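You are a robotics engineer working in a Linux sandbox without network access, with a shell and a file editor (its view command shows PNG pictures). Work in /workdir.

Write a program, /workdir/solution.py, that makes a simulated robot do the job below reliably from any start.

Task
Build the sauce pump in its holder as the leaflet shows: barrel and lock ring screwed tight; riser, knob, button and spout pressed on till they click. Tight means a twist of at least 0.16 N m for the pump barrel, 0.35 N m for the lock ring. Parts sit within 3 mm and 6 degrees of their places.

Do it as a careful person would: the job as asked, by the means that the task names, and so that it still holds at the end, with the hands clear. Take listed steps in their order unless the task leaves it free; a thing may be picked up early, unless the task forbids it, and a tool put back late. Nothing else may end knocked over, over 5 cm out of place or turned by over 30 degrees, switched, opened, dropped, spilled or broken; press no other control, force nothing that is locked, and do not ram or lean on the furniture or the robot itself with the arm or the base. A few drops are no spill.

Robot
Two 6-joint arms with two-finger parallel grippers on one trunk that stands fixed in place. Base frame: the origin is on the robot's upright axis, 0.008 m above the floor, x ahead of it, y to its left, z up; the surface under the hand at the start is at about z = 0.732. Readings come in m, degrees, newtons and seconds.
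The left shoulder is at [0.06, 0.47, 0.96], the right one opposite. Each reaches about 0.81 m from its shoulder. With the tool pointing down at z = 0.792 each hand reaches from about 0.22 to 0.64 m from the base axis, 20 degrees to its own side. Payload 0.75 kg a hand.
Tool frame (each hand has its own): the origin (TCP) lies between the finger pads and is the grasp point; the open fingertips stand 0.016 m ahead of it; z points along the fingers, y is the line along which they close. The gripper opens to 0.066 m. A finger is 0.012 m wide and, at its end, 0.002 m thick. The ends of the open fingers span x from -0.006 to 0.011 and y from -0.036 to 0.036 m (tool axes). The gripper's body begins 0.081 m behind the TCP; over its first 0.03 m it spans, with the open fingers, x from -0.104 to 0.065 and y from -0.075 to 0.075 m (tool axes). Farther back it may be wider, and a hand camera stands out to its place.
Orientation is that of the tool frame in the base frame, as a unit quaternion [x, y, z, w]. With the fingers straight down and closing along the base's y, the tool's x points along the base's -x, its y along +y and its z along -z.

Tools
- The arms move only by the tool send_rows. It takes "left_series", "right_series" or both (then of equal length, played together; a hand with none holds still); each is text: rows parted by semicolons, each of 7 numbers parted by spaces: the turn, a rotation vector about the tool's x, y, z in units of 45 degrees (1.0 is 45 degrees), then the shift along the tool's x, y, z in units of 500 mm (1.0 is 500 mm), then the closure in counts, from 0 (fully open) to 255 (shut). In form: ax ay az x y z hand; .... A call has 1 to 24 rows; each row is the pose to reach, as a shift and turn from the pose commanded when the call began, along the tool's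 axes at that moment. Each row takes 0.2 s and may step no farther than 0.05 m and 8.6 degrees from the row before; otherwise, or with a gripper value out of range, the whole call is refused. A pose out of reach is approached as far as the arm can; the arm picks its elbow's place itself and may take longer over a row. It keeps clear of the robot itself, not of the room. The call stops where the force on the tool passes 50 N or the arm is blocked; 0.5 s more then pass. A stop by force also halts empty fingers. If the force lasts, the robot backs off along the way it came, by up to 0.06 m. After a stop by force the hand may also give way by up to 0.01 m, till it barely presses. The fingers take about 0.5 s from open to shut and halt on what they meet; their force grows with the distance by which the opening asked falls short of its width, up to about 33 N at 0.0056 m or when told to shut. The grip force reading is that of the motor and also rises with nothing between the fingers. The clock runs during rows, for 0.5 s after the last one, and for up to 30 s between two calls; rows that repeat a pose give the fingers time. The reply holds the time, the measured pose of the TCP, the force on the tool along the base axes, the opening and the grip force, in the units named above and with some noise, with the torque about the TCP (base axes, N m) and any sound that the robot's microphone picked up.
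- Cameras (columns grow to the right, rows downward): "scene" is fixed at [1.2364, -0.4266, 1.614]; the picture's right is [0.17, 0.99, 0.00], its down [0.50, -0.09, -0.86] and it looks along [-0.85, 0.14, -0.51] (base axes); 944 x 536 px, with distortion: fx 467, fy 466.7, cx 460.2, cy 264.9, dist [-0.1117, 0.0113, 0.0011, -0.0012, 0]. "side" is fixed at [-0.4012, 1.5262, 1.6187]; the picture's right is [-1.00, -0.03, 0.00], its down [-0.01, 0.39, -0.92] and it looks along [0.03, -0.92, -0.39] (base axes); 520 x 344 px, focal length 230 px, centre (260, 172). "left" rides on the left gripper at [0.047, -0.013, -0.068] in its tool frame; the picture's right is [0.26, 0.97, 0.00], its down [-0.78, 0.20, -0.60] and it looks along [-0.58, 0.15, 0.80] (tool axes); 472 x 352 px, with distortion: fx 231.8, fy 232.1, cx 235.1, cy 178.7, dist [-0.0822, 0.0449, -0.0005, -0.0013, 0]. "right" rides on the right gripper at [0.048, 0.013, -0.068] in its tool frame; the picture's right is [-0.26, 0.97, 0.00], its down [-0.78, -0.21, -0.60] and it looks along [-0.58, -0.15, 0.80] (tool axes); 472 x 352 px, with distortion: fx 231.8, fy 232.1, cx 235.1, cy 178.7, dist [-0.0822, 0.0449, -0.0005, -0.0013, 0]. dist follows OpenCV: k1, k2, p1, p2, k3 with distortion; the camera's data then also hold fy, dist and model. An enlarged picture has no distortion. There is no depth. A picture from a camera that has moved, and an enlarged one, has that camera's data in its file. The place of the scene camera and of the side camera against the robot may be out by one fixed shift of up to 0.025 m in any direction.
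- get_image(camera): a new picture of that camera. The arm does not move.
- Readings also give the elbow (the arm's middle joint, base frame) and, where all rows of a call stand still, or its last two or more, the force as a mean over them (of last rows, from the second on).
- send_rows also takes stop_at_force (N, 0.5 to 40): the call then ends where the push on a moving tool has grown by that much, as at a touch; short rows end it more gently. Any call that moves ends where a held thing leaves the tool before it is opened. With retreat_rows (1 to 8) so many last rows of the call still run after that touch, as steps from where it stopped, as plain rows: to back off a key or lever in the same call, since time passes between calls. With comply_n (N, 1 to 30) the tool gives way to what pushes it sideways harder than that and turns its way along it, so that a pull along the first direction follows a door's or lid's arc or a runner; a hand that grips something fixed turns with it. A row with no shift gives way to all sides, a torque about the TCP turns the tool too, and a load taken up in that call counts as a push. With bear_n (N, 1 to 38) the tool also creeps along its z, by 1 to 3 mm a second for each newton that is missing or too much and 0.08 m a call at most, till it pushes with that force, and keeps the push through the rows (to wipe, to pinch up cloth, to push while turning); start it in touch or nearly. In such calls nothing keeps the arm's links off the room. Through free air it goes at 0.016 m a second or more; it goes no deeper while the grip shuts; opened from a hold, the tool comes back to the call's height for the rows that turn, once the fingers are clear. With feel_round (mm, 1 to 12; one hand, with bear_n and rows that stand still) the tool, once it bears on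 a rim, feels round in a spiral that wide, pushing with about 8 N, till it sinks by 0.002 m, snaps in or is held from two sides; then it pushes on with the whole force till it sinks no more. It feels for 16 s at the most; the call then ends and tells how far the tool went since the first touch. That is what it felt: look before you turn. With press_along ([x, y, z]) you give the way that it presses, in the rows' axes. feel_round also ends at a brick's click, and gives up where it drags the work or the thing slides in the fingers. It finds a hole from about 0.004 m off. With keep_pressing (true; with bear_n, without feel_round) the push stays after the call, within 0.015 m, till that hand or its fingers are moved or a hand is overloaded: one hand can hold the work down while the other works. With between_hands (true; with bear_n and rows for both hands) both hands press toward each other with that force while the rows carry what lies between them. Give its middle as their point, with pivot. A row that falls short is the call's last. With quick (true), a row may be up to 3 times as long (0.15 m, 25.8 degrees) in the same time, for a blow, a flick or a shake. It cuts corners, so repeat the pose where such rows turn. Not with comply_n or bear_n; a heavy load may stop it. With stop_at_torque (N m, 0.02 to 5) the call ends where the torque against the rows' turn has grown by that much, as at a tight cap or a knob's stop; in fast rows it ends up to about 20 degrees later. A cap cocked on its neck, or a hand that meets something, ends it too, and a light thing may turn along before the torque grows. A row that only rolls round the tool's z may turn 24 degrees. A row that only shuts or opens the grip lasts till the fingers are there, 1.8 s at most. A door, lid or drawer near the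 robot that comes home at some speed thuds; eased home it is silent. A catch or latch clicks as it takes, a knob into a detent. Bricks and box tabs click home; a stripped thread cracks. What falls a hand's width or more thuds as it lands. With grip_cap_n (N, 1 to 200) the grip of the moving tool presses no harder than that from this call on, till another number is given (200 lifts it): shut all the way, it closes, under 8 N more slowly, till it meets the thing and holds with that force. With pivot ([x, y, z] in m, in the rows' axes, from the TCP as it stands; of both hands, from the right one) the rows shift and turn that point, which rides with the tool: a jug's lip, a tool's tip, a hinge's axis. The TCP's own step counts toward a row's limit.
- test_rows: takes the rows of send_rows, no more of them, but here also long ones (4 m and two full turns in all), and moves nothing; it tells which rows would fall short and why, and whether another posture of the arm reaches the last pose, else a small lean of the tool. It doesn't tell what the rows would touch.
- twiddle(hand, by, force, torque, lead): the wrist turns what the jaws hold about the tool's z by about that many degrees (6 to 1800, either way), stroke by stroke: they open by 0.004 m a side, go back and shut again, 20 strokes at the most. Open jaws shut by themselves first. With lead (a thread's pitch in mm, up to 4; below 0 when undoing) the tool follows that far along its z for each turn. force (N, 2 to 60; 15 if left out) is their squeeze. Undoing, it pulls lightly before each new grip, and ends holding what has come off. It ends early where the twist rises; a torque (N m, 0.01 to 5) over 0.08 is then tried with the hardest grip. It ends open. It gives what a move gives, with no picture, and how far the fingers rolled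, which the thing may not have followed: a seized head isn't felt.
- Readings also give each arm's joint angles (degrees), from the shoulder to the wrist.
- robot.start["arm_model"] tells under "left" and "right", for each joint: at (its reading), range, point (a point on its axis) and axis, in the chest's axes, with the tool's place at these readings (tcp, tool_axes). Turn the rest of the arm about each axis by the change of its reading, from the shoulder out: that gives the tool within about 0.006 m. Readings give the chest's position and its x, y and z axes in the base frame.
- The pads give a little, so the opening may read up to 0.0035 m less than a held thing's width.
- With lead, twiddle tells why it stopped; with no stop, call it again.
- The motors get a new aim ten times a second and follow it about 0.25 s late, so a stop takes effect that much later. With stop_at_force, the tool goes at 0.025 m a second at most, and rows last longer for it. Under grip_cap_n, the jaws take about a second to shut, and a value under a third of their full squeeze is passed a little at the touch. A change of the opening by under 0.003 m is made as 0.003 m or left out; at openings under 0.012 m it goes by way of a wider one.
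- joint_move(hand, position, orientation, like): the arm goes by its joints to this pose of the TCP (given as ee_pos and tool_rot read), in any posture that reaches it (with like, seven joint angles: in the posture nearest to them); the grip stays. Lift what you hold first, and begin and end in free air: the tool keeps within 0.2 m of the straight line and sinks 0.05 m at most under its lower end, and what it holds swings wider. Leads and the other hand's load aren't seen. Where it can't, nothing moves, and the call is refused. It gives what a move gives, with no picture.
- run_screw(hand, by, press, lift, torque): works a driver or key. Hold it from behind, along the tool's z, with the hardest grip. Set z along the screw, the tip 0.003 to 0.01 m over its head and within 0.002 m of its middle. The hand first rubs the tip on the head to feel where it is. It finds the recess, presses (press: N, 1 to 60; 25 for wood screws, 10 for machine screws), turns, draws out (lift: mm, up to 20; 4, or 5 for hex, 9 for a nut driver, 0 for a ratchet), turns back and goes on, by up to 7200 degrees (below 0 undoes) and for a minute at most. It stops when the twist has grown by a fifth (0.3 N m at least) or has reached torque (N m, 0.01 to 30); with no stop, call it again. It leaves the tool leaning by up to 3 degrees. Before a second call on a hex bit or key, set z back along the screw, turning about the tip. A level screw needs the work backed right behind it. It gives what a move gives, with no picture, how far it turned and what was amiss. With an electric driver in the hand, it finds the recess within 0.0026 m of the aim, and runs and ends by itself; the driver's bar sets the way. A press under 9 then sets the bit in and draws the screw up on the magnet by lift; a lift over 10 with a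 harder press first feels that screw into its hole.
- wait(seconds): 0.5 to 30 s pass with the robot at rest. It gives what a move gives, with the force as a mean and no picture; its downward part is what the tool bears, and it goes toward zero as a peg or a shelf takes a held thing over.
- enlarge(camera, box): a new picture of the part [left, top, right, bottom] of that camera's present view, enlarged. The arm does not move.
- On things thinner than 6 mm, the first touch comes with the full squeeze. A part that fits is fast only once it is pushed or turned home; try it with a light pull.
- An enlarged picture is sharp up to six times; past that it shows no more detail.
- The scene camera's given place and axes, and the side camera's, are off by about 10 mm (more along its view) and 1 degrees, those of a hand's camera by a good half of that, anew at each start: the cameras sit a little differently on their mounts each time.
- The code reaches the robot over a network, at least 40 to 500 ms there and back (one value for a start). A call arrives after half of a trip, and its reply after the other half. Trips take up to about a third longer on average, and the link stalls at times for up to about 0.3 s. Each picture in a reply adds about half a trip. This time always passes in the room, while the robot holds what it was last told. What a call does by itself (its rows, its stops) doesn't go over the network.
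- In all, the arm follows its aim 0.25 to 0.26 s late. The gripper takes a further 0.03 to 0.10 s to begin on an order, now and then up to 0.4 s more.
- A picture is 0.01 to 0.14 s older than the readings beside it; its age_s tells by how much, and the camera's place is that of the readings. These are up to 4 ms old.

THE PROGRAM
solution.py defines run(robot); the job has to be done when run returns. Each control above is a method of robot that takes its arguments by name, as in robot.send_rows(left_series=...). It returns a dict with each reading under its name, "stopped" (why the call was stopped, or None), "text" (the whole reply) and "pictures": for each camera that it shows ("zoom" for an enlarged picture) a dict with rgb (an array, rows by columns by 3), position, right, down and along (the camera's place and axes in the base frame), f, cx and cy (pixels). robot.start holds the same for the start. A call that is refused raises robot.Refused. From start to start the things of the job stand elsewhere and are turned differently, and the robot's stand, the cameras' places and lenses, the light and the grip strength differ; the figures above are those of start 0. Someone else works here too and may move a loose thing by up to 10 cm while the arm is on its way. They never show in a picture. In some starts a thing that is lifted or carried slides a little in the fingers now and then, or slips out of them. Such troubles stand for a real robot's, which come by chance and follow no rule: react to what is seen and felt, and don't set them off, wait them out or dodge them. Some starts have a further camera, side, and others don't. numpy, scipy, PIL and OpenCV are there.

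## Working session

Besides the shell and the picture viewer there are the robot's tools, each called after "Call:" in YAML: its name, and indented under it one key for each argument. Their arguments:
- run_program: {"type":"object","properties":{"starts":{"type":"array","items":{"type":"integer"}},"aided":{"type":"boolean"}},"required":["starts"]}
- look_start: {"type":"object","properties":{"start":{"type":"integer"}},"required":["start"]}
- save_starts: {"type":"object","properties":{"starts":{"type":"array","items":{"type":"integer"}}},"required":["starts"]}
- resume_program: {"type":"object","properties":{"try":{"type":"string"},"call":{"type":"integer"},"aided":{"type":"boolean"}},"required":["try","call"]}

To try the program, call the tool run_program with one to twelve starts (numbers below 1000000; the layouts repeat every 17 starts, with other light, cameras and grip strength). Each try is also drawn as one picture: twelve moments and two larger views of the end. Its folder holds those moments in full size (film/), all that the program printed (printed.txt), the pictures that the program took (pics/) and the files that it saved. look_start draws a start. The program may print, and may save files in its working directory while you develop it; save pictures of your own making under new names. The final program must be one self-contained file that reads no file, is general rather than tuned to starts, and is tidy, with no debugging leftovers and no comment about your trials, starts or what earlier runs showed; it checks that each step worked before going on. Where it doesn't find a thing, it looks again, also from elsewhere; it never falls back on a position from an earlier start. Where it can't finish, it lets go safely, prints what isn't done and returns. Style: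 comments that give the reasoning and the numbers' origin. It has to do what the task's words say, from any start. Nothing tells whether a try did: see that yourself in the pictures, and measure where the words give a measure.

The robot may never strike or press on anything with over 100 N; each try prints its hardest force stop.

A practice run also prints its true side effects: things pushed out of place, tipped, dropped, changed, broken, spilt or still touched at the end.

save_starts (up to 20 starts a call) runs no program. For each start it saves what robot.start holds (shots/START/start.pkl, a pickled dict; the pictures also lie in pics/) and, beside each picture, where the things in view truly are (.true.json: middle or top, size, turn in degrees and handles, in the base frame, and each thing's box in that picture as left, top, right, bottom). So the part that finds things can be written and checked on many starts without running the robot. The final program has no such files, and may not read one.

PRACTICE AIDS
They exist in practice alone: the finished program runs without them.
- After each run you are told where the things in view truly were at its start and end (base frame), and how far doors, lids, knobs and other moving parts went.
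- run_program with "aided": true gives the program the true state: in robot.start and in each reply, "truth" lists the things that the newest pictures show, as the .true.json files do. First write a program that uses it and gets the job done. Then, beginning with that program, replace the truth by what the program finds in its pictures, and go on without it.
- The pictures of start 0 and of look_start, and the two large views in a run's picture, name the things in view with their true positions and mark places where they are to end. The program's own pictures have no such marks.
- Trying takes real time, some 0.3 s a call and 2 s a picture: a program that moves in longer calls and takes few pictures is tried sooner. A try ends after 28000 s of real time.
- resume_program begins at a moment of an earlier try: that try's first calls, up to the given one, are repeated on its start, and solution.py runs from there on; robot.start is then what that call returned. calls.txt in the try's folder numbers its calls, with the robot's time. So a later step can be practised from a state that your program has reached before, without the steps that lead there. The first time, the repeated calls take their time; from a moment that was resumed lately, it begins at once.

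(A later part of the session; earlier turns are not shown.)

```bash
cd /workdir && sed -n 260,490p src/n_build.py; sed -n 1,45p src/a_geometry.py
```

```text
def turn(arm, first, span, left, torque, force):
    """Turn the gripped part by up to span degrees. Returns how far it went, whether it is tight and whether the pads slid.

    The twist is read between short calls, as a stop on torque misses a thread that is tight from the outset.
    The calls get shorter still when few degrees of the thread are left.
    """
    # The joints' friction shows in the reading, the more so the more the hand leans.
    friction = 0.12 + 0.12 * length(first[:2, 2])
    start, width, angle, firm, miss = shifted(first, (arm.tool[2, 3] - first[2, 3]) * UP), arm.gap, 0, 0, np.zeros(3)
    arm.bear([start] * 2, force)
    while angle < span and firm < 2 and abs(arm.gap - width) < 2 * MM and length(miss) < 4.5 * MM:
        step = 1 if arm.moment[2] > friction + 0.13 else np.clip(left - angle - 20, 4, 32)
        angles = np.linspace(angle, min(angle + step, span), int(step / 4) + 2)[1:]
        tools = [shifted(turned(start, rot_z(-each), apply(start, PAD_Z * UP)), -PITCH * each / 360 * UP) for each in angles]
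        arm.bear(tools, force)
        angle, miss = angles[-1], (arm.tool - tools[-1])[:3, 3]
        firm = firm + 1 if arm.moment[2] > torque + friction + 0.12 else 0
        _tr.append(f"{angle:.0f}:{arm.moment[2]:.2f}/{arm.force[2]:.0f}/{distance(arm.tool, tools[-1])[1]:.1f}/{distance(arm.tool, tools[-1])[0] / MM:.1f}{extra(arm)}")
    trace()
    arm.bear([arm.tool] * 2, 0)
    return angle, firm >= 2, miss[2] < -3.5 * MM


def screw(bench, pump, step, thing):
    """Turn a part that stands on its thread until it is tight, stroke by stroke."""
    arm, tools = longest_stroke(bench, thing)
    log(" stroke", arm.name, len(tools) * 4, "lean", round(angle_between(tools[0][:3, 2], -UP)), np.degrees(arm.solve(tools[[0, -1]])[0]).round().tolist())
    begun, force, higher, skip = thing.place, HOLD_DOWN, 0, 0
    left = 360 * (begun - pump.place @ step.seat)[2, 3] / PITCH
    bench.travel(arm, arm.postures(drawn_back(tools[0], 45 * MM)), FULL_GAP)
    locate_part(bench, pump, thing)
    while True:
        first = shifted(tools[skip], (thing.place - begun)[:3, 3] + higher * UP)
        arm.settle(first, first[:3, 2], 1.5 * MM)
        arm.set_gap(0)
        angle, tight, slid = turn(arm, first, 4 * (len(tools) - skip - 1), 0 if higher else left, step.torque, force)
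        left -= angle
        thing.place = shifted(pump.place @ step.seat, PITCH * max(left, 0) / 360 * UP)
        # Slippery pads need their hold for the twist. A thread may take up to a turn to catch.
        force, done = max(force - 4 * slid, 4), tight or left < -400
        if tight and left > EARLY and higher < 4 * MM:
            # The fingertips may have rubbed on what is below.
            done, higher = False, higher + 2.5 * MM
        arm.set_gap(FULL_GAP)
        arm.move(drawn_back(arm.tool, (45 if done else 22) * MM), 8 * MM)
        if done:
            break
        # The pads get little hold across the corners of a twelve-sided collar, so a short stroke is not begun alike again.
        end, skip = skip + int(angle / 4), (skip + 3) % min(8, len(tools)) if angle < 30 else 0
        arm.follow(arm.postures(drawn_back(tools[[*range(end, skip, -2), skip]], 22 * MM)))
    log(" tight", tight, left, force, true(thing.kind.name))
    if not tight:
        print(f"The {thing.kind.name} was turned until the fingers slipped, but the full twist was not felt.")
    elif left > EARLY:
        print(f"The {thing.kind.name} is tight {left:.0f} degrees before the end of its thread, so it may sit high.")


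def in_the_way(bench, pump, ghost, thing):
    """Whether a part lies where these points of the pump will be, or will be hard to take once they are there."""
    away = cKDTree(ghost).query(thing.skin)[0].min()
    # The fingers that set the valve block down come to just above the holder's wall, which a ball hardly tops.
    if away < (6 if thing.kind is BALL else 25) * MM or away > 0.25:
        return away < 0.25
    choices, points = sorted(picks(bench, thing), key=itemgetter(0)), bench.obstacles(thing)

    def easiest(*clouds, best=np.inf):
        for hold in choices:
            if hold.cost < best:
                best = min(best, hold.cost + sum(crowding(cloud, hold) for cloud in clouds))
        return best

    if easiest(points) == np.inf:
        points = bench.obstacles(*pump.loose(bench, *PARTS))
    limit = easiest(points) + STOPOVER
    return limit <= easiest(points, ghost, best=limit) < np.inf


def blocker(bench, pump, step, thing):
    """A loose part near this one or near its goal, without which there would be a way; or None."""
    goal, others = step.goal(pump), [other for other in pump.loose(bench, *PARTS) if other is not thing]
    for other in sorted(others, key=lambda other: cdist(other.skin, [thing.middle, goal.place[:3, 3]]).min())[:5]:
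        bench.things.remove(other)
        first = cheapest_chain(bench, thing, goal, free_stops(bench, thing), False)[1]
        bench.things.append(other)
        if first:
            return other
    return None


def find_on_pump(bench, pump, step):
    """A part that sits anywhere on its way into the pump, or None."""
    for height in np.arange(step.thread, step.short + step.depth + 10 * MM, 20 * MM):
        merit, thing = examine(bench, step.kind, [shifted(pump.place @ step.seat, (height + more * MM) * UP) for more in (0, -7, 7)])
        if merit > FOUND:
            return thing
    return None


def recover(bench, pump, step, thing, ghost):
    """Find a part that got lost, on its way from where it was last seen to where its ghost is."""
    bench.things.remove(thing)
    if length((ghost.middle - apply(pump.place @ step.seat, thing.shape.middle))[:2]) < 20 * MM:
        bench.ghosts = [ghost]
        found = find_on_pump(bench, pump, step)
    else:
        merit, found = examine(bench, thing.kind, [thing.place]) if sunk(bench, thing.kind, thing.place) > -15 * MM else (0, None)
        found = merit > 1.3 * FOUND and found
    found = found or find_again(bench, step.kind, thing.middle, ghost.middle)
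    thing.place, thing.views, bench.ghosts = found.place, found.views, []
    bench.things.append(thing)
    log("found", thing.middle, true(thing.kind.name))


def persist(bench, pump, step, thing, action, clearing=False):
    """Carry out an action on a part. If it goes wrong, start over, and first find the part unless it is still held."""
    for tries_left in reversed(range(7)):
        try:
            if bench.held and tries_left == 3:
                # A new grip is rid of any error in how the old one was measured.
                set_aside(bench, pump, step, thing)
            return action(bench, pump, step, thing)
        except Trouble as trouble:
            print(f"{thing.kind.name}: {trouble}")
            log("TROUBLE", trouble, true(thing.kind.name), extra(bench.working))
            ghost = Thing(step.kind, bench.working.tool @ bench.grip if bench.held else thing.place)
            if isinstance(trouble, Lost) or not bench.held:
                free_hand(bench)
            if not tries_left:
                raise
            other = isinstance(trouble, Barred) and not (clearing or bench.held) and blocker(bench, pump, step, thing)
        if other:
            log("ASIDE blocker", other.kind.name)
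            persist(bench, pump, [later for later in STEPS if later.kind is other.kind][-1], other, set_aside, True)
        elif not bench.held:
            recover(bench, pump, step, thing, ghost)


def set_aside(bench, pump, step, thing):
    bring(bench, thing, step.goal(pump), aside=True)


def set_in(bench, pump, step, thing):
    """Get a part to its place. Returns whether it was heard to snap in."""
    if not bench.held and step.holds(pump, thing):
        return False
    snapped = insert(bench, pump, step, thing)
    if not shows_in_place(bench, pump, step, thing):
        if not snapped:
            raise Lost("it does not show at its place")
        # Pulling it off would lift the whole pump.
        print(f"The {thing.kind.name} has clicked, but does not show quite at its place.")
    return snapped


def fasten(bench, pump, step, thing):
    """Screw or press on a part that is in place. It is not taken off again, as the valve block would come along."""
    thing.place = shifted(pump.place @ step.seat, step.thread * UP)
    for tries_left in reversed(range(3)):
        try:
            return screw(bench, pump, step, thing) if step.torque else press(bench, pump, thing)
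        except Trouble as trouble:
            print(f"{thing.kind.name}: {trouble}")
            log("TROUBLE", trouble, true(thing.kind.name), extra(bench.working))
            free_hand(bench)
            if not tries_left:
                raise
        check_pump(bench, pump)


def check_pump(bench, pump):
    """Look whether the valve block still sits in its holder."""
    block = pump.part(BLOCK)
    bench.look(block, 45)
    place, share = fit(block.shape, block.place, block.views[-1:], (2, 2, 1, 1, 1, 1), hiders=bench.hiders(block))
    if share < FOUND or BLOCK.apart(place, block.place) > 6 * MM:
        raise Trouble("the valve block has left its holder")


def carry_out(bench, pump, step):
    """One step of the leaflet, after moving the later parts that it would cover up."""
    if step.kind in (BLOCK, BARREL, RISER, LID):
        ghost = apply(pump.place @ step.seat, step.kind.shape.skin)
        for later in STEPS[STEPS.index(step) + 1:]:
            for thing in pump.loose(bench, later.kind):
                if in_the_way(bench, pump, ghost, thing):
                    log("ASIDE", thing.kind.name)
                    persist(bench, pump, later, thing, set_aside)
    if not pump.loose(bench, step.kind):
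        bench.things.append(find_again(bench, step.kind))
    thing = pump.loose(bench, step.kind)[0]
    snapped = persist(bench, pump, step, thing, set_in)
    if step.torque or step.snaps and not snapped:
        fasten(bench, pump, step, thing)
    thing.place = pump.place @ step.seat
    pump.parts.append(thing)


def withdraw(bench):
    """Put down what is still held, on a free spot or else right under the hand, and take the hands clear."""
    for _ in range(3):
        if bench.held:
            points = bench.obstacles()
            choices = [hold for stop in free_stops(bench, bench.held) + [Stop(bench.origin, 5 * STOPOVER)] for hold in puts(bench, stop)]
            if choices:
                with suppress(Trouble):
                    put_down(bench, min(choices, key=lambda hold: hold.cost + crowding(points, hold)))
    if bench.held:
        place = bench.working.tool @ bench.grip
        abandon(bench, shifted(place, (bench.table - apply(place, bench.held.shape.points)[:, 2].min()) * UP), OPENING)
    if bench.working:
        bench.travel(bench.working, PARKED)


def run(robot):
    bench, steps = Bench(robot), list(STEPS)
    try:
        take_stock(bench)
        pump = Pump(bench)
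        while steps:
            carry_out(bench, pump, steps[0])
            del steps[0]
    except Exception as trouble:
        # Whatever has ended the work, the hands still have to let go.
        print(f"Stopped: {trouble}. Not done:", ", ".join(step.kind.name for step in steps))
    try:
        withdraw(bench)
    except (Trouble, robot.Refused) as trouble:
        print(f"The hands are not back at rest: {trouble}")
import itertools
from collections import namedtuple
from contextlib import suppress
from copy import copy
from functools import cache, cached_property
from heapq import heappop, heappush
from operator import itemgetter

import cv2
import numpy as np
from scipy.spatial import ConvexHull, cKDTree
from scipy.spatial.distance import cdist
from scipy.spatial.transform import Rotation

# Lengths are in metres and poses are 4 x 4 matrices in the base frame, unless a name says otherwise.
MM = 0.001
UP = np.array([0.0, 0.0, 1.0])


class Trouble(Exception):
    """A step did not work out."""


class Lost(Trouble):
    """A part is not where it was thought to be."""


class Barred(Trouble):
    """No chain of holds takes a part where it is to go."""


# ---------------------------------------------------------------- geometry

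def rot(vector):
    return cv2.Rodrigues(np.asarray(vector, float))[0]


def rotvec(matrix):
    return Rotation.from_matrix(matrix).as_rotvec()


def rot_y(degrees):
    return rot([0, np.radians(degrees), 0])
```

```bash
cd /workdir && cat src/l_plan.py; grep -n "limits" src/*.py; sed -n 1,110p src/j_bench.py
```

```text
# ---------------------------------------------------------------- planning holds
# A part may have to change hands, or to be stood up, on its way to the pump. It is then put down on a free spot of
# the table and taken anew. The cheapest chain of such holds is found by a search.

PAD_X, PAD_Z, TIP_Z = 2.5 * MM, 8 * MM, 16 * MM  # the middle of a pad, and the fingertips, in tool axes
EYE = np.array([47, 13, -68]) * MM  # a hand's camera, likewise
OPENING = 12 * MM  # how much wider than a part the fingers go round it
GRAZE = -1.5 * MM  # as a last resort the fingers may brush a neighbour by this much
STOPOVER = 3  # the cost of putting a part down on its way; a hand that leans by 35 degrees costs 1
SPINS = range(0, 360, 15)


class Pinch:
    """Where the fingers take a part: a point between them, its width there and how far the tips reach beyond it.

    They close across the z of axes, at any of the spins about it.
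    """

    def __init__(self, point, width, bite, cost=0.0, spins=SPINS, axes=np.eye(3)):
        self.frame, self.width, self.bite = pose(axes, np.array(point) * MM), width * MM, bite * MM
        self.cost, self.spins = cost, spins


PINCHES = {
    BLOCK: [Pinch((0, 0, 26), 55.8, 9, 0, (0, 180)), Pinch((0, 0, 17), 55.8, 9, 1, (0, 180))],
    BALL: [Pinch((0, 0, 8), 16, 6), Pinch((0, 0, 8), 16, 3.5, 1.5)],
    BARREL: [Pinch((0, 0, 81), 53.4, 10), Pinch((0, 0, 46), 43, 10, 0.3), Pinch((0, 0, 46), 43, 5, 1.5)],
    RISER: [Pinch((0, 0, 101), 17.8, 7.5), Pinch((0, 0, 52), 23.8, 9, 0.3), Pinch((0, 0, 52), 23.8, 4, 1.3)],
    SPRING: [Pinch((0, 0, 37), 34, 8), Pinch((0, 0, 22), 34, 8, 1), Pinch((0, 0, 41), 34, 2, 4)],
    PISTON: [Pinch((0, 0, 86), 9, 12), Pinch((0, 0, 45), 9, 5, 1)],
    GUIDE: [Pinch((0, 0, 20), 22, 5), Pinch((0, 0, 21), 22, 4, 0.3), Pinch((0, 0, 21.5), 22, 3, 0.7),
            Pinch((0, 0, 12), 41.8, 6, 1.5)],
    LID: [Pinch((22 + 73.3 * np.cos(a), 73.3 * np.sin(a), 10), 2.9, 6.5, 0, (np.degrees(a) + 90, np.degrees(a) - 90))
          for a in np.radians(SPINS)],
    LOCK_RING: [Pinch((0, 0, 11), 56.4, 6), Pinch((0, 0, 11), 56.4, 1, 2), Pinch((0, 0, 11), 56.4, -4, 6)],
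    RING: [Pinch((0, 0, 6), 24, 4), Pinch((0, 0, 7.5), 24, 3, 0.7)],
    KNOB: [Pinch((0, 0, 19), 42, 9), Pinch((0, 0, 18.5), 42, 3, 2)],
    BUTTON: [Pinch((0, 0, 10.5), 25.8, 4), Pinch((0, 0, 11.5), 25.8, 2.5, 0.7)],
    SPOUT: [Pinch((0, 0, 19), 26.8, 9), Pinch((0, 0, 9), 26.8, 4.5, 0.7),
            Pinch((29, 0, 26.9), 8.8, 5, 1.5, range(0, 360, 20), rot_y(90))]}


@cache
def symmetries(kind, step):
    """Turns that leave a part as it is, so many degrees apart."""
    pitches = range(-60, 61, 10) if kind.symmetry == "ball" else [0]
    return np.array([turned(np.eye(4), rot_z(spin) @ rot_y(pitch), kind.shape.middle)
                     for spin in range(0, 360, 360 if kind.symmetry == "none" else step) for pitch in pitches])


@cache
def grips(kind):
    """Poses of the tool in a part's frame, less those that symmetry gives, each with its width and cost."""
    found = []
    for pinch in PINCHES[kind]:
        for spin in pinch.spins if kind.symmetry == "none" else [0]:
            for pitch in range(0, 360, {"ball": 360, "none": 10}.get(kind.symmetry, 5)):
                tool = pinch.frame @ tool_pose((0, 0, 0), spin, pitch) @ pose(position=[-PAD_X, 0, pinch.bite - TIP_Z])
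                points = apply(inverse(tool), kind.shape.skin)
                shut, body = hand_clearance(points, pinch.width)
                wide = hand_clearance(points, min(pinch.width + OPENING, FULL_GAP))[0]
                if shut > -0.6 * MM and wide > 0.5 * MM and body > 10 * MM:
                    # What hangs behind the fingers cannot be measured well.
                    hidden = np.any([shape.hides(apply(inverse(place), points), apply(inverse(place), EYE))
                                     for shape, place in fingers_at(np.eye(4), pinch.width)], axis=0).mean()
                    found.append((tool, pinch.width, pinch.cost + 2 * ramp(hidden, 0.42, 0.5)))
    return [np.array(column) for column in zip(*found)]


class Stop:
    """A pose that a part is taken or let go in, coming down from lift above, and the stop that it then settles in."""

    def __init__(self, place, cost=0.0, lift=0.025, opening=OPENING, rest=None):
        self.place, self.cost, self.lift, self.opening, self.rest = place, cost, lift, opening, rest or self


# An arm's tool on a part at a stop. grip is the number of the entry of grips().
Hold = namedtuple("Hold", "cost stop arm grip tool width gap")


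def holds_at(bench, kind, stop, tools, widths, arms, step=SPINS.step):
    """The holds that the arms reach on a part there. Upright hands with level fingers cost the least."""
    tools = stop.place @ symmetries(kind, step)[:, None] @ tools
    numbers = np.broadcast_to(np.arange(len(widths)), tools.shape[:2])
    lean, skew = np.degrees(np.arccos(-tools[..., 2, 2].clip(-1, 1))), np.degrees(np.arcsin(tools[..., 2, 1].clip(-1, 1)))
    keep = (lean < 66) & (np.abs(skew) < 50)
    tools, numbers, cost = tools[keep], numbers[keep], (lean[keep] / 35) ** 2 + np.abs(skew[keep] / 12) ** 1.5
    gaps = np.minimum(widths + stop.opening, FULL_GAP)
    tips = (tools[:, 2, :3] @ finger_corners(0).T).min(-1) - np.abs(tools[:, 2, 1]) * gaps[numbers] / 2
    body = (tools[:, 2, :3] @ HAND_BODY.points.T).min(-1) - 8 * MM
    room = np.minimum(tips, body) + tools[:, 2, 3] - min(bench.table, apply(stop.place, kind.shape.points)[:, 2].min())
    # A part held far from its centre of mass swings round between the pads.
    lever = np.cross(apply(stop.place, kind.bulk.centre) - tools[:, :3, 3] - PAD_Z * tools[:, :3, 2], tools[:, :3, 1])[:, 2]
    cost += stop.cost + 3 * ramp(room, 1.5 * MM, -2 * MM) ** 2 + (lever / (28 * MM)) ** 2
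    tools, numbers, cost = (column[room > -2 * MM] for column in (tools, numbers, cost))
    lifted = tools.copy()
    lifted[:, 2, 3] += stop.lift
    found, limit = [], bench.limits[kind]
    for arm in arms:
        q, fine = arm.solve(np.array([tools, lifted, drawn_back(tools, 0.04)]))
        total = cost + strain(q).max(0) + 6 * ramp(burden(q[0], kind.bulk.mass), limit - 0.2, limit) ** 2
        found += [Hold(total[k], stop, arm, numbers[k], tools[k], widths[numbers[k]], gaps[numbers[k]])
                  for k in np.nonzero(fine.all(0))[0]]
    return found


def picks(bench, thing):
    """The holds on a part where it lies. In a tight spot the fingers may open less widely."""
    return [hold for stop in (Stop(thing.place), Stop(thing.place, 1.5, opening=OPENING / 2))
            for hold in holds_at(bench, thing.kind, stop, *grips(thing.kind)[:2], bench.arms, 5)]


def puts(bench, stop):
    """The holds that bring the held part to a stop."""
    return holds_at(bench, bench.held.kind, stop, inverse(bench.grip)[None], np.array([bench.width]), [bench.working])


def elbow_room(points, tool, width, wide):
    """The least distance of these points from the hand, shut there and open on its way in and out."""
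    local, room = apply(inverse(tool), points), 1
    local = local[(local[:, 2] < 0.03) & np.all(np.abs(local[:, :2]) < np.where(local[:, 2:] < -0.05, 0.14, 0.07), axis=1)]
    for shift, gap in ((0, wide), (0, width), (0.015 * UP, wide), (0.04 * UP, wide), (-0.03 * tool[2, :3], width)):
        if room < GRAZE or not len(local):
            break
        fingers, body = hand_clearance(local + shift, gap)
        room = min(room, fingers, body - 8 * MM)
    return room


def crowding(points, hold):
    """A cost for things near a hold."""
    room = elbow_room(points, hold.tool, hold.width, hold.gap)
    return 2 * ramp(room, 8 * MM, 0) ** 2 + 12 * ramp(room, 0.3 * MM, GRAZE) if room > GRAZE else np.inf


def free_stops(bench, thing):
    """Stops on free spots of the table, well within reach and away from the holder."""
    cell, stops = 5 * MM, []
    spots = np.stack(np.meshgrid(np.arange(0.18, 0.72, cell), np.arange(-0.52, 0.52, cell)), -1)
    room = cKDTree(np.vstack([bench.obstacles(thing)[:, :2], *bench.shunned])).query(spots)[0]
    # The pump's lid will overhang the holder, and bar the way to what lies behind it.
    beside = spots - next(other for other in bench.things if other.kind is HOLDER).middle[:2]
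    room = np.min([room, bench.margin(spots) - 0.01, np.hypot(beside[..., 0].clip(max=0), beside[..., 1]) - 0.11], axis=0)
    # One spot in each strip of the table, so that each arm has some, and some serve both.
    strips = np.digitize(spots[..., 1], [-0.22, -0.1, 0, 0.1, 0.22])
    handy = np.all(np.abs(spots - [0.445, 0]) < [0.175, 0.42], axis=-1)
    for rest in thing.kind.rests:
        plain = thing.kind.symmetry != "none" and abs(rest[2, 2]) > 0.99
        leanings, turns = thing.kind.leanings(rest), [pose(rot_z(yaw)) for yaw in range(0, 360, 45)]
        if plain:
            leanings, turns = [turn @ leaning for leaning in leanings[:1] for turn in turns], turns[:1]
        opening = 2 * OPENING if plain and thing.kind in (BARREL, RISER) else OPENING  # so as not to catch the collar
        for turn in turns:
            footprint = cv2.convexHull((apply(turn @ rest, thing.shape.points)[:, :2] / cell + 20.5).astype(np.int32))
            spare = cv2.erode(room, cv2.fillConvexPoly(np.zeros((41, 41), np.uint8), footprint, 1))
            merit = np.where(handy & (spare > 15 * MM), np.minimum(spare, 0.06) - np.abs(spots - [0.38, 0]) @ [0.1, 0.05], -1)
            for strip in np.unique(strips[merit > -1]):
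                k = np.unravel_index(np.where(strips == strip, merit, -1).argmax(), merit.shape)
                # What lies on its side may roll.
                cost = STOPOVER + 2 * ramp(spare[k], 0.06, 0) + 1.5 * (rest[2, 2] < 0.99)
                spot = shifted(turn, [*spots[k], bench.table])
                settled = Stop(spot @ rest, cost, opening=opening)
                stops += [settled] + [Stop(spot @ leaning, cost + 1, rest=settled) for leaning in leanings]
    return stops


def cheapest_chain(bench, thing, goal, stopovers, aside):
    """An A* search from the part as it is to the goal; with aside, by way of a stopover. Returns cost and first hold.

    Nodes are stops, and pairs of an arm and a grip. Holds are tested for crowding only once they are the cheapest.
    """
    kind, points = thing.kind, bench.obstacles(thing)
    tools, widths, costs = grips(kind)
    queue, order, links, done = [], itertools.count(), {}, set()
    for stop in [goal, *stopovers]:
        for hold in holds_at(bench, kind, stop, tools, widths, bench.arms):
            links.setdefault(stop, []).append(hold)
            for early in (False,) if stop is goal else (False, True):
                links.setdefault((hold.arm, hold.grip, early), []).append(hold)
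    last_leg = min([hold.cost for hold in links.get(goal, ())], default=0)

    @cache
    def near(x, y):
        return points[np.linalg.norm(points[:, :2] - [x, y], axis=1) < 0.18 + 2 * (points[:, 2] - bench.table)]

    def offer(cost, node, first, untested):
        if node not in done and cost < np.inf:
            heappush(queue, (cost + last_leg * (node is not goal), next(order), cost, node, first, untested))

    if bench.held:
        for stop in stopovers if aside else [goal, *stopovers]:
            for hold in puts(bench, stop):
                # Of like holds, an arm that can hardly lift its load keeps to the nearest.
                offer(hold.cost + hold.arm.taxed * distance(hold.arm.tool, hold.tool)[1] / 300, stop.rest, hold, hold)
    else:
        for hold in picks(bench, thing):
            offer(hold.cost + costs[hold.grip], (hold.arm, hold.grip, aside), hold, hold)
    while queue:
        cost, node, first, untested = heappop(queue)[2:]
        if node in done:
            continue
        if untested:
            offer(cost + crowding(near(*untested.tool[:2, 3].round(1)), untested), node, first, None)
        elif node is goal:
            return cost, first
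        else:
            done.add(node)
            for hold in links.get(node, ()):
                if node is hold.stop:
                    offer(cost + hold.cost - node.cost + costs[hold.grip], (hold.arm, hold.grip, False), first, hold)
                else:
                    offer(cost + hold.cost, hold.stop.rest, first, hold)
    return np.inf, None


def next_hold(bench, thing, goal, aside):
    """Where to take a part next, or to put it if it is held, on its way to the goal."""
    cost, first = cheapest_chain(bench, thing, goal, [], aside)
    if cost > STOPOVER + 1.5:
        last_resort = [Stop(bench.origin, 5 * STOPOVER, opening=OPENING / 2)] if bench.held else []
        cost, first = cheapest_chain(bench, thing, goal, free_stops(bench, thing) + last_resort, aside)
    log("plan", thing.kind.name, round(cost, 1))
    if first is None:
        raise Barred(f"the hands find no way to bring the {thing.kind.name} there")
    return first
src/j_bench.py:24:    """A cost for postures near the joints' limits, where the arm is least exact and has no room to correct."""
src/j_bench.py:45:        self.limits = dict.fromkeys(PARTS, TOO_HEAVY)  # the least moment at which a shoulder has stalled with each part
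src/l_plan.py:100:    found, limit = [], bench.limits[kind]
src/m_handle.py:84:        if pull and moment < bench.limits[kind] - 0.05:
src/m_handle.py:85:            bench.limits[kind] = moment
src/m_handle.py:117:        log(" SET BACK", bench.limits[thing.kind])


# ---------------------------------------------------------------- moving about and looking

SAFE = 20 * MM  # kept from all things on the way; the arm cuts corners by up to 15 mm
FLOOR = 40 * MM  # a further height kept on the way: together they clear a lying barrel that someone has moved


class Thing:
    def __init__(self, kind, place):
        self.kind, self.shape, self.place, self.views = kind, kind.shape, kind.like(place), []
        self.clarity = 0  # the share of its lines that showed when it was picked up

    @property
    def middle(self):
        return apply(self.place, self.shape.middle)

    @property
    def skin(self):
        return apply(self.place, self.shape.skin)


def strain(q):
    """A cost for postures near the joints' limits, where the arm is least exact and has no room to correct."""
    _, shoulder, elbow, forearm, wrist, roll = np.moveaxis(np.abs(np.degrees(q)), -1, 0)
    excess = [(shoulder - 65) / 4, (50 - elbow) / 18, (forearm - 60) / 35, (35 - wrist) / 15, (wrist - 103) / 14,
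              (roll - 150) / 18]
    return (np.maximum(excess, 0) ** 2).sum(0)


def hand_clearance(points, gap):
    """Least distances of the fingers and of the gripper's body from points in tool axes."""
    folded = np.stack([points[..., 0], np.abs(points[..., 1]) - gap / 2, points[..., 2]], -1)
    return FINGERS[1].depth(folded).min(-1, initial=1), HAND_BODY.depth(points).min(-1, initial=1)


class Bench:
    """The arms and what is known to lie on the table. One arm works at a time while the other is parked."""

    def __init__(self, robot):
        self.arms = [Arm(robot, "left"), Arm(robot, "right")]
        self.table, self.things, self.ghosts, self.shunned = 0.738, [], [], []
        self.edges = self.neutral = self.working = None
        self.held = self.grip = self.width = self.origin = None
        self.limits = dict.fromkeys(PARTS, TOO_HEAVY)  # the least moment at which a shoulder has stalled with each part

    def margin(self, points):
        """How far points lie within the table's edges."""
        return -(points[..., :2] @ self.edges[:, :2].T + self.edges[:, 2]).max(-1)

    def obstacles(self, *but):
        """Points on the things known, and on the ghosts of those that may still be where they were lost."""
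        skins = [thing.skin for thing in self.things + self.ghosts if thing not in (self.held, *but)]
        return np.vstack([np.zeros((0, 3)), *skins])

    def hiders(self, *but):
        return [(thing.shape, thing.place) for thing in self.things if thing not in but]

    def clearance(self, arm, q, points, gap=None):
        """The least distances of an arm and its load from these points and from the level floor above the table."""
        tool, joints, _ = arm.chain(q)
        local, gap = apply(inverse(tool), points), arm.gap if gap is None else gap
        local = local[np.linalg.norm(local + [0, 0, 0.06], axis=1) < 0.26]
        corners = np.vstack([finger_corners(gap), HAND_BODY.points])
        forearm = joints[3] - joints[2]
        high = points[points[:, 2] > joints[3, 2] - 0.1] - joints[2]
        high -= np.outer(np.clip(high @ forearm / FOREARM ** 2, 0, 1), forearm)
        gaps = [*hand_clearance(local, gap), np.linalg.norm(high, axis=1).min(initial=1) - 45 * MM]
        if self.held and arm is self.working:
            shape = self.held.shape
            corners = np.vstack([corners, apply(self.grip, shape.skin)])
            local = apply(inverse(self.grip), local)
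            gaps.append(shape.depth(local[np.linalg.norm(local - shape.middle, axis=1) < shape.radius + SAFE]).min(initial=1))
        return np.array([min(gaps), (corners @ tool[2, :3]).min() + tool[2, 3] - self.table - FLOOR])

    def climb(self, arm, q, back, height):
        """Postures from q back along the fingers, then up to a height; toward the shoulder if the reach needs it."""
        path = [q]
        for by in np.arange(0.025, back + 0.01, 0.025):
            posture, fine = arm.solve(drawn_back(arm.forward(q), by))
            if not fine:
                break
            path.append(posture)
        for _ in range(20):
            tool = arm.forward(path[-1])
            rise, inward = min(self.table + height - tool[2, 3], 0.03), arm.inward(tool[:3, 3])
            if rise < 3 * MM:
                break
            choices, fine = arm.solve([shifted(tool, rise * UP + pull * inward) for pull in np.arange(0, 0.05, 0.005)])
            fine &= np.abs(choices - path[-1]).max(1) < 0.5
            path.append(choices[fine.argmax()] if fine.any() else path[-1] - [0, rise / 0.5, 0, 0, 0, 0])
        return path

    def travel(self, arm, goal, gap=None):
        """Go to a posture by the lowest way that is free. The fingers take a new gap once they have climbed clear."""
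        if self.working not in (None, arm):
            self.travel(self.working, PARKED)
        self.working, points = arm, self.obstacles()
        ends = [(q, width, self.clearance(arm, q, points, width) - 3 * MM, arm.forward(q)[:3, 3])
                for q, width in ((arm.q, None), (goal, gap))]

        @cache
        def lack(q, width):
            # Near its ends the way may be as tight as they are.
            needed = np.min([room + np.array([0.25, 0.5]) * length(arm.forward(q)[:3, 3] - end)
                             for _, _, room, end in ends], axis=0).clip(max=SAFE)
            return max(*(needed - self.clearance(arm, q, points, width)) / needed.clip(4 * MM), 0)

        def rated(path, width):
            clear = all(arm.clear_of_body(arm.forward(q)) for q in path[1:])
```

```bash
cd /workdir && export OMP_NUM_THREADS=1; cat tmp/peeks.py; python3 tmp/peeks.py 068 2>&1 | tail -50; grep -n -i "barrel\|SET BACK\|TROUBLE" runs/068_start100/log.txt | cut -c1-220 | head -40
```

```text
import pickle,sys,glob,re,numpy as np
sys.path.insert(0,'dev'); from sol import *
M={k.name:k.bulk.mass for k in PARTS}
for run in sorted(sum([glob.glob(f'runs/{r}_start*') for r in sys.argv[1:]],[])):
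    T=open(run+'/log.txt').read().splitlines(); L=[]
    with open(run+'/log.pkl','rb') as f:
        while True:
            try: n,kw,r=pickle.load(f)
            except Exception: break
            if n!='note': r.pop('pictures',None); L.append((n,kw,r))
    kind=side=None; out=[]
    for i,t in enumerate(T):
        m=re.match(r'\[(\d+)\] plan (.*) [\d.inf]+$',t)
        if m: kind=m.group(2)
        m=re.match(r'\[(\d+)\] hold (\w+)',t)
        if m: side=m.group(2)
        m=re.match(r'\[(\d+)\]  mouth (\S+)',t)
        if m and kind in('pump lid','pump barrel') and 'mouth' not in T[i-1]:
            k=int(m.group(1)); k0=int(re.match(r'\[(\d+)\]',T[i-1]).group(1))
            a=[r for n,_,r in L[:k0] if n=='send_rows'][-1]; b=[r for n,_,r in L[:k] if n=='send_rows'][-1]
            qa,qb=(np.radians(np.array(r[side+'_joint angles'])[JOINTS]) for r in(a,b))
            out.append(f"{kind[5:]} {burden(qa,M[kind]):.2f}>{burden(qb,M[kind]):.2f} d{length(np.array(a[side+'_ee_pos'])-b[side+'_ee_pos'])*1e3:.0f} s{m.group(2)}")
    print(run[5:],' | '.join(out))
068_start100 barrel 1.24>1.36 d60 s0.54
068_start147 barrel 1.08>1.26 d87 s0.57 | barrel 1.08>1.08 d1 s0.49 | barrel 1.06>1.06 d0 s0.5 | barrel 1.00>1.22 d39 s0.52 | lid 1.06>0.97 d38 s0.47
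068_start149 barrel 1.25>1.36 d56 s0.57 | barrel 1.14>1.33 d76 s0.52 | lid 1.18>1.13 d20 s0.64
068_start175 barrel 1.24>1.04 d121 s0.63 | barrel 1.24>1.26 d72 s0.54 | lid 1.11>1.07 d20 s0.61
068_start181 barrel 1.14>1.21 d59 s0.58 | barrel 1.09>1.23 d19 s0.54 | lid 1.06>0.93 d61 s0.57
068_start182 barrel 1.26>1.30 d41 s0.48 | barrel 1.18>1.33 d80 s0.49 | lid 1.19>1.15 d39 s0.57
068_start184 barrel 1.14>1.13 d60 s0.57 | barrel 1.12>1.19 d79 s0.53 | lid 1.12>1.07 d40 s0.48 | lid 1.13>1.08 d39 s0.6 | lid 1.13>1.08 d41 s0.57 | lid 1.12>0.99 d60 s0.62
068_start189 barrel 1.10>1.16 d58 s0.56 | barrel 1.09>1.15 d71 s0.46 | lid 1.12>1.04 d39 s0.64
068_start36 barrel 1.10>1.16 d58 s0.51 | barrel 1.09>1.15 d68 s0.47 | lid 1.07>0.99 d40 s0.63
068_start38 barrel 1.29>1.19 d120 s0.54 | barrel 1.22>0.23 d577 s0.53 | lid 1.22>1.17 d38 s0.6
22:[91] examined pump barrel [ 0.33 -0.05  0.77] 0.42 2.0 0.42
23:[91] stock pump barrel [ 0.33 -0.05  0.77]
101:[210] STEP 3 pump barrel
102:[210] plan pump barrel 3.6
109:[218] plan pump barrel 2.1
113:[224] TROUBLE the arm is blocked [([0.497, 0.024, 0.812], -91.0, 9, [0.757, 0.866])] stopped in row 13 (right hand): the arm was blocked; the commanded pose is now the measured one
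114:[224] plan pump barrel 2.1
116:[225] TROUBLE the arm is blocked [([0.49, 0.023, 0.811], -91.0, 9, [0.756, 0.867])] stopped in row 24 (right hand): the arm was blocked; the commanded pose is now the measured one
117:[225] plan pump barrel 2.1
119:[226] TROUBLE the arm is blocked [([0.489, 0.023, 0.811], -91.0, 9, [0.756, 0.867])] stopped in row 18 (right hand): the arm was blocked; the commanded pose is now the measured one
120:[226] plan pump barrel 7.0
122:[227] TROUBLE the arm is blocked [([0.486, 0.023, 0.811], -91.0, 8, [0.756, 0.867])] stopped in row 20 (right hand): the arm was blocked; the commanded pose is now the measured one
123:[227] plan pump barrel 2.1
125:[228] TROUBLE the arm is blocked [([0.482, 0.023, 0.811], -91.0, 8, [0.756, 0.867])] stopped in row 20 (right hand): the arm was blocked; the commanded pose is now the measured one
126:[228] plan pump barrel 2.1
128:[229] TROUBLE the arm is blocked [([0.479, 0.022, 0.811], -91.0, 8, [0.756, 0.867])] stopped in row 19 (right hand): the arm was blocked; the commanded pose is now the measured one
129:[229] plan pump barrel 2.1
131:[230] TROUBLE the arm is blocked [([0.475, 0.018, 0.811], -90.0, 9, [0.756, 0.867])] stopped in row 24 (right hand): the arm was blocked; the commanded pose is now the measured one
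161:    raise Trouble("the arm is blocked")
162:<run_path>.Trouble: the arm is blocked
```

```bash
cd /workdir && export OMP_NUM_THREADS=1; sed -n 100,114p runs/068_start100/log.txt | cut -c1-220; cat tmp/t2.py; python3 tmp/t2.py 068_start100 right 212-240; sed -n 110,140p src/j_bench.py
```

```text
[210] checkpoint s2
[210] STEP 3 pump barrel
[210] plan pump barrel 3.6
[210] hold right lean 35 [ 0.34 -0.05  0.77] pick [ 67.  61.  53. -27.  90. 134.]
[213]  hover 0.5 [-1.14 -2.45 -0.48] [-0.53  1.11  0.  ]
[214]   settle [-1.33 -0.1  -1.43] 
[215]   settle [0.07 0.4  1.35] 
[216]  gap 0.0424 0.043
[218]  in hand 0.55 [0.62 0.48 0.18] [-0.11  0.4  -0.14] 0.0424 [([0.334, -0.046, 0.793], -47.0, 86, [0.762, 0.825])] [0.335, -0.044, 0.792]
[218] plan pump barrel 2.1
[218] hold right lean 50 [ 0.5  -0.03  0.82] goal [34. 50. 73. 64. 44. 82.]
[221]  in hand 0.54 [-0.01 -0.05  0.02] [ 0.02 -0.01  0.02] 0.0424 [([0.495, -0.022, 0.846], -91.0, 1, [0.795, 0.897])] [0.496, -0.019, 0.845]
[223]  mouth 0.54 [ 0.04 -0.58  0.6 ]
[224] TROUBLE the arm is blocked [([0.497, 0.024, 0.812], -91.0, 9, [0.757, 0.866])] stopped in row 13 (right hand): the arm was blocked; the commanded pose is now the measured one
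[224] plan pump barrel 2.1
import pickle,sys,numpy as np
run=sys.argv[1]; side=sys.argv[2]
L=[]
with open(f'runs/{run}/log.pkl','rb') as f:
    while True:
        try: n,kw,r=pickle.load(f)
        except Exception: break
        if n!='note': r.pop('pictures',None); L.append((n,kw,r))
for rng in sys.argv[3:]:
  a,z=map(int,rng.split('-'))
  for k in range(a,z+1):
    n,kw,r=L[k]
    if n=='send_rows': print(k,len(list(kw.values())[0].split(';')),r[side+'_ee_pos'],r[side+'_ft_force'],r[side+'_finger_gap'],r[side+'_joint angles'],r['stopped'],r['time_s'])
  print()
212 16 [0.3225, -0.032, 0.8038] [1.5, 3.1, 2.0] 0.0554 [68.7, 61.3, 0.0, 45.1, -25.6, 97.7, 136.0] None 568.5
214 17 [0.3366, -0.0528, 0.7698] [-0.2, -2.8, 2.1] 0.0554 [67.0, 61.8, 0.0, 51.6, -27.1, 91.7, 136.8] None 573.2
215 13 [0.3379, -0.0524, 0.7726] [2.8, 6.3, -3.8] 0.0554 [66.9, 61.2, 0.0, 52.1, -27.4, 91.1, 136.8] None 576.6
216 1 [0.3375, -0.0522, 0.7738] [-3.5, -6.8, -0.6] 0.0424 [66.9, 61.2, 0.0, 51.9, -27.3, 91.5, 136.8] None 578.3
217 4 [0.3364, -0.0519, 0.8] [2.0, 5.4, -10.1] 0.0424 [67.0, 58.6, 0.0, 51.9, -27.2, 94.0, 135.7] None 579.9
219 24 [0.4955, -0.0306, 0.9044] [1.7, 1.5, -2.4] 0.0424 [33.6, 41.1, 0.0, 70.9, 54.6, 50.1, 98.6] None 586.4
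220 4 [0.4957, -0.0306, 0.8434] [1.1, 0.8, -2.9] 0.0424 [33.6, 46.8, 0.0, 72.9, 60.7, 45.9, 89.8] None 587.9
222 7 [0.5111, 0.027, 0.8385] [-11.5, -8.1, -3.9] 0.0424 [37.6, 57.6, 0.0, 51.8, 51.7, 49.0, 104.6] None 591.1
224 24 [0.4981, 0.0159, 0.8093] [-4.5, -1.8, -2.8] 0.0424 [37.4, 57.5, 0.0, 57.8, 55.1, 47.1, 100.1] stopped in row 13 (right hand): the arm was blocked; the commanded pose is now the measured one 594.8
225 24 [0.4908, 0.0151, 0.8086] [-2.5, -2.0, -2.5] 0.0424 [37.5, 56.7, 0.0, 59.8, 56.5, 47.4, 99.2] stopped in row 24 (right hand): the arm was blocked; the commanded pose is now the measured one 600.8
226 24 [0.4902, 0.0152, 0.8089] [-1.0, 0.0, -3.7] 0.0424 [37.7, 56.6, 0.0, 59.5, 55.4, 47.6, 100.4] stopped in row 18 (right hand): the arm was blocked; the commanded pose is now the measured one 605.2
227 24 [0.4864, 0.0148, 0.8087] [-2.4, -1.2, -3.3] 0.0424 [37.9, 56.6, 0.0, 59.1, 53.9, 48.6, 102.8] stopped in row 20 (right hand): the arm was blocked; the commanded pose is now the measured one 612.9
228 24 [0.4832, 0.0145, 0.8086] [-2.0, -0.8, -3.2] 0.0424 [38.1, 56.5, 0.0, 58.9, 52.6, 49.4, 104.6] stopped in row 20 (right hand): the arm was blocked; the commanded pose is now the measured one 617.7
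229 24 [0.4796, 0.014, 0.8088] [-2.2, -0.8, -4.4] 0.0424 [38.3, 56.3, 0.0, 58.7, 51.2, 50.4, 106.7] stopped in row 19 (right hand): the arm was blocked; the commanded pose is now the measured one 622.4
230 24 [0.4757, 0.0101, 0.8088] [-1.9, -2.3, -1.4] 0.0424 [38.0, 55.3, 0.0, 61.1, 53.3, 50.0, 103.6] stopped in row 24 (right hand): the arm was blocked; the commanded pose is now the measured one 628.4
231 24 [0.4728, 0.0088, 0.8092] [1.9, 1.8, -2.8] 0.0424 [38.1, 55.3, 0.0, 60.6, 51.5, 51.4, 105.7] stopped in row 20 (right hand): the arm was blocked; the commanded pose is now the measured one 633.7
232 24 [0.4697, 0.0066, 0.8093] [2.2, 1.6, -2.4] 0.0424 [38.2, 55.2, 0.0, 60.2, 49.9, 52.7, 107.8] stopped in row 20 (right hand): the arm was blocked; the commanded pose is now the measured one 639.0
233 24 [0.4662, 0.0034, 0.8098] [1.7, 2.9, -1.9] 0.0424 [38.3, 55.0, 0.0, 59.9, 47.8, 54.3, 110.6] stopped in row 20 (right hand): the arm was blocked; the commanded pose is now the measured one 644.2
234 6 [0.467, 0.005, 0.8095] [6.9, 5.6, -7.6] 0.0424 [38.5, 54.7, 0.0, 60.5, 48.2, 52.9, 110.1] None 646.2
235 6 [0.4668, 0.0045, 0.8095] [4.5, 2.3, 0.1] 0.0424 [38.4, 54.7, 0.0, 60.5, 48.2, 53.1, 109.9] None 648.2
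236 6 [0.4668, 0.0045, 0.8095] [-1.5, 0.7, 0.9] 0.0424 [38.4, 54.7, 0.0, 60.5, 48.2, 53.1, 109.9] None 650.1
237 6 [0.4664, 0.0046, 0.8094] [-0.1, 0.0, 3.0] 0.0424 [38.4, 54.7, 0.0, 60.6, 48.2, 53.2, 109.7] None 652.1
238 2 [0.4664, 0.0047, 0.8094] [0.8, 0.2, -1.6] 0.0424 [38.4, 54.7, 0.0, 60.5, 48.2, 53.1, 109.8] None 653.3
239 1 [0.4669, 0.0062, 0.812] [-2.1, -1.2, -1.4] 0.0556 [38.5, 54.7, 0.0, 60.0, 48.1, 53.6, 110.0] None 654.4
240 9 [0.4774, -0.0366, 0.8772] [9.4, 6.6, -3.2] 0.0554 [34.1, 44.2, 0.0, 67.5, 47.8, 57.3, 108.1] None 657.0

            clear = all(arm.clear_of_body(arm.forward(q)) for q in path[1:])
            return max(0.5 * (not clear), *(lack(tuple(q), width) for q in path)), path

        best = (0.7, None, None)
        for height in (0, 0.08, 0.11, 0.14, 0.18, 0.22, 0.27, 0.33, 0.4):
            up, down = (min((rated(self.climb(arm, q, back, height), width) for back in (0, 0.05, 0.1)), key=itemgetter(0))
                        for q, width, _, _ in ends)
            across = rated([up[1][-1], *arm.arc(up[1][-1], down[1][-1], 0.03)], gap)
            best = min(best, (max(up[0], across[0], down[0]), up[1][1:], across[1][1:] + down[1][-2::-1]), key=itemgetter(0))
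            if best[0] == 0:
                break
        if best[0]: log(" travel lack", round(best[0], 2))
        _, up, rest = best
        if rest is None:
            raise Trouble("there is no free way for the arm")
        if gap is not None:
            if up:
                arm.follow(up)
            arm.want_gap(gap)
        arm.follow(arm.spared(rest if gap is not None else up + rest))

    def shown(self, arm, q, thing, marks):
        """The share of these points on a thing that an arm's camera would see past the other things and its fingers."""
        view = View(arm.lens, arm, arm.as_read(q))
        hiders = view.hiders + self.hiders(thing, self.held) + ([(self.held.shape, view.tool @ self.grip)] if self.held else [])
        hidden = [shape.hides(apply(inverse(place), marks), apply(inverse(place), view.eye)) for shape, place in hiders]
        return (view.contains(view.project(marks), 8) & ~np.any(hidden, axis=0)).mean()

    def viewpoint(self, arms, thing, slant):
        """An arm and a posture from which a thing shows at about this slant, from a side not seen yet."""
        middle, points, choices = thing.middle, self.obstacles(), []
```

```bash
cd /workdir && export OMP_NUM_THREADS=1; cat tmp/lifts.py; python3 tmp/lifts.py 068 067 2>&1 | tail -40; grep -n "SET BACK" runs/068_*/log.txt; grep -n "def take" -A32 tmp/src_064/m_handle.py | tail -14
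```

```text
import pickle,sys,glob,re,numpy as np
sys.path.insert(0,'dev'); import sol
from sol import *
M={k.name:k.bulk.mass for k in PARTS}; print({k:round(v,3) for k,v in M.items()})
for run in sorted(glob.glob('runs/0[456]*_start*')):
    if int(run[5:8])<42: continue
    try: T=open(run+'/log.txt').read().splitlines()
    except Exception: continue
    L=[]
    with open(run+'/log.pkl','rb') as f:
        while True:
            try: n,kw,r=pickle.load(f)
            except Exception: break
            if n!='note': r.pop('pictures',None); L.append((n,kw,r))
    kind=side=None
    for i,t in enumerate(T):
        m=re.match(r'\[(\d+)\] plan (.*) [\d.inf]+$',t)
        if m: kind=m.group(2)
        m=re.match(r'\[(\d+)\] hold (\w+)',t)
        if m: side=m.group(2)
        m=re.match(r'\[(\d+)\]  gap',t)
        if m and kind in('pump lid','pump barrel','valve block'):
            k=int(m.group(1)); rs=[]
            while k<len(L) and L[k][0]=='send_rows': rs.append(L[k][2]); k+=1
            if len(rs)<2 or 'TROUBLE' in T[i+1]: continue
            q=np.radians(np.array(rs[0][side+'_joint angles'])[JOINTS])
            nxt=[x for x in T[i+1:i+6] if 'met something' in x]
            while k<len(L) and L[k][0]!='send_rows': k+=1
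            aft=[]
            while k<len(L) and L[k][0]=='send_rows' and len(aft)<4: aft.append(L[k][2][side+'_joint angles'][1]); k+=1
            print(run[5:],kind,side,round(float(burden(q,M[kind])),2),[r[side+'_joint angles'][1] for r in rs],[round((r[side+'_ee_pos'][2]-rs[0][side+'_ee_pos'][2])*1e3) for r in rs],'then',aft,'BLOCKED'*bool(nxt))
067_start181 pump barrel right 1.27 [54.3, 53.7, 53.6, 51.3, 49.2, 48.6, 45.6, 42.1, 41.4] [0, 0, 0, 0, 0, 0, 10, 23, 26] then [38.1, 34.3, 30.8, 40.2] 
067_start181 pump lid right 0.85 [29.2, 24.0] [0, 34] then [29.7] 
068_start100 valve block left 1.07 [49.0, 46.4] [0, 26] then [37.5, 35.7] 
068_start100 valve block left 1.07 [56.4, 53.6] [0, 28] then [54.7, 61.6] 
068_start100 pump barrel right 1.22 [61.2, 58.6] [0, 26] then [41.1, 46.8] 
068_start147 valve block right 1.01 [44.2, 41.5] [0, 26] then [42.9, 49.9] 
068_start147 pump barrel right 1.27 [54.1, 53.5, 53.4, 53.4, 53.4, 43.0, 39.9] [0, 0, 1, 0, 0, 58, 34] then [39.6] 
068_start147 pump barrel right 1.18 [46.0, 42.6] [0, 25] then [28.5, 30.4] 
068_start147 pump lid right 0.85 [29.2, 24.2] [0, 35] then [29.2] 
068_start149 valve block left 1.09 [56.0, 53.2] [0, 27] then [37.4] 
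068_start149 valve block left 0.95 [41.2, 37.5] [0, 29] then [61.1] 
068_start149 pump barrel left 1.28 [53.9, 50.6] [0, 26] then [40.0, 46.1] 
068_start149 pump lid right 0.77 [24.9, 19.7] [0, 31] then [38.7] 
068_start175 valve block left 1.13 [55.3, 53.1] [0, 26] then [53.3] 
068_start175 pump barrel left 0.8 [32.4, 28.3] [0, 29] then [54.3] 
068_start175 pump lid left 1.3 [61.0, 59.9, 59.7, 59.7, 59.7, 59.6, 59.6, 59.6, 59.2, 59.2, 59.2, 59.2, 54.9, 53.5, 46.1] [0, 12, 16, 13, 10, 4, 1, 0, 0, 0, 0, 0, 39, 59, 31] then [43.2, 47.5] 
068_start175 pump lid left 1.24 [53.4, 50.2] [0, 26] then [35.5] 
068_start181 valve block right 1.02 [44.6, 41.9] [0, 27] then [43.6, 50.4] 
068_start181 pump barrel right 1.27 [54.3, 53.7, 53.6, 53.6, 53.6, 43.2, 40.6] [0, 0, 0, 0, 0, 57, 31] then [39.6] 
068_start181 pump barrel right 1.18 [46.3, 42.7] [0, 27] then [28.0, 29.2] 
068_start181 pump lid right 0.85 [29.3, 24.6] [0, 32] then [28.9] 
068_start182 valve block left 1.02 [51.7, 48.6] [0, 28] then [49.7, 58.8] 
068_start182 pump barrel left 1.26 [60.3, 57.4] [0, 31] then [43.6, 50.8] 
068_start182 pump lid right 0.81 [26.7, 22.2] [0, 30] then [40.8] 
068_start184 valve block left 0.66 [19.9, 15.1] [0, 29] then [46.3] 
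068_start184 pump barrel left 0.96 [35.3, 30.9] [0, 31] then [37.9, 43.3] 
068_start184 pump lid left 1.3 [60.3, 56.9] [0, 33] then [49.9, 29.0, 36.1] 
068_start184 pump lid left 0.79 [25.2, 20.1] [0, 32] then [34.3] 
068_start184 pump lid left 0.92 [32.1, 27.8] [0, 31] then [29.2, 35.9] 
068_start189 valve block left 0.57 [15.3, 10.1] [0, 28] then [29.6, 43.6] 
068_start189 pump barrel left 1.16 [55.6, 52.1] [0, 32] then [40.2, 40.6] 
068_start189 pump lid left 1.29 [60.9, 57.8] [0, 33] then [50.4, 39.5] 
068_start36 valve block left 0.57 [15.5, 10.2] [0, 28] then [29.3, 43.4] 
068_start36 pump barrel left 1.15 [55.3, 52.3] [0, 26] then [40.7, 41.3] 
068_start36 pump lid left 1.29 [60.2, 58.9, 58.8, 58.7, 58.7, 58.7, 58.6, 58.3, 58.2, 58.2, 58.2, 52.6, 50.3, 49.0] [0, 13, 14, 8, 6, 2, 0, 0, 0, 0, 0, 37, 62, 34] then [55.5, 55.5, 52.2] 
068_start36 pump lid left 1.26 [55.5, 52.2] [0, 27] then [37.6, 34.4] 
068_start38 valve block left 1.17 [59.6, 57.3] [0, 23] then [32.4] 
068_start38 valve block left 0.87 [33.6, 29.9] [0, 28] then [57.9, 59.1] 
068_start38 pump barrel right 1.3 [57.4, 53.8] [0, 33] then [45.8, 42.6, 45.3] 
068_start38 pump lid right 0.83 [28.1, 23.6] [0, 29] then [42.8] 
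runs/068_start147/log.txt:97:[191]  SET BACK 1.270181147642414
runs/068_start175/log.txt:255:[523]  SET BACK 1.2975285141535728
runs/068_start181/log.txt:94:[189]  SET BACK 1.2717649598194862
runs/068_start36/log.txt:202:[416]  SET BACK 1.2952885790525261
runs/068_start38/log.txt:42:[133]  SET BACK 1.1185509921926298
94-    bench.held, bench.grip, bench.width, bench.origin = thing, grip, hold.width, thing.place
95-    arm.load, start = thing.kind.bulk.mass, arm.tool
96-    # What is too heavy to lift so far out is given more time, and then drawn nearer.
97-    for pull in (0, 0, 0.03, 0.06, 0.09):
98-        arm.move(shifted(start, lift * UP + pull * arm.inward(start[:3, 3])), 10 * MM)
99-        if arm.tool[2, 3] - start[2, 3] > 0.4 * lift or not arm.taxed:
100-            break
101-    measure_grip(bench)
102-
103-
104-def height_over(bench, place):
105-    return (bench.working.tool @ bench.grip)[2, 3] - place[2, 3]
106-
107-
```

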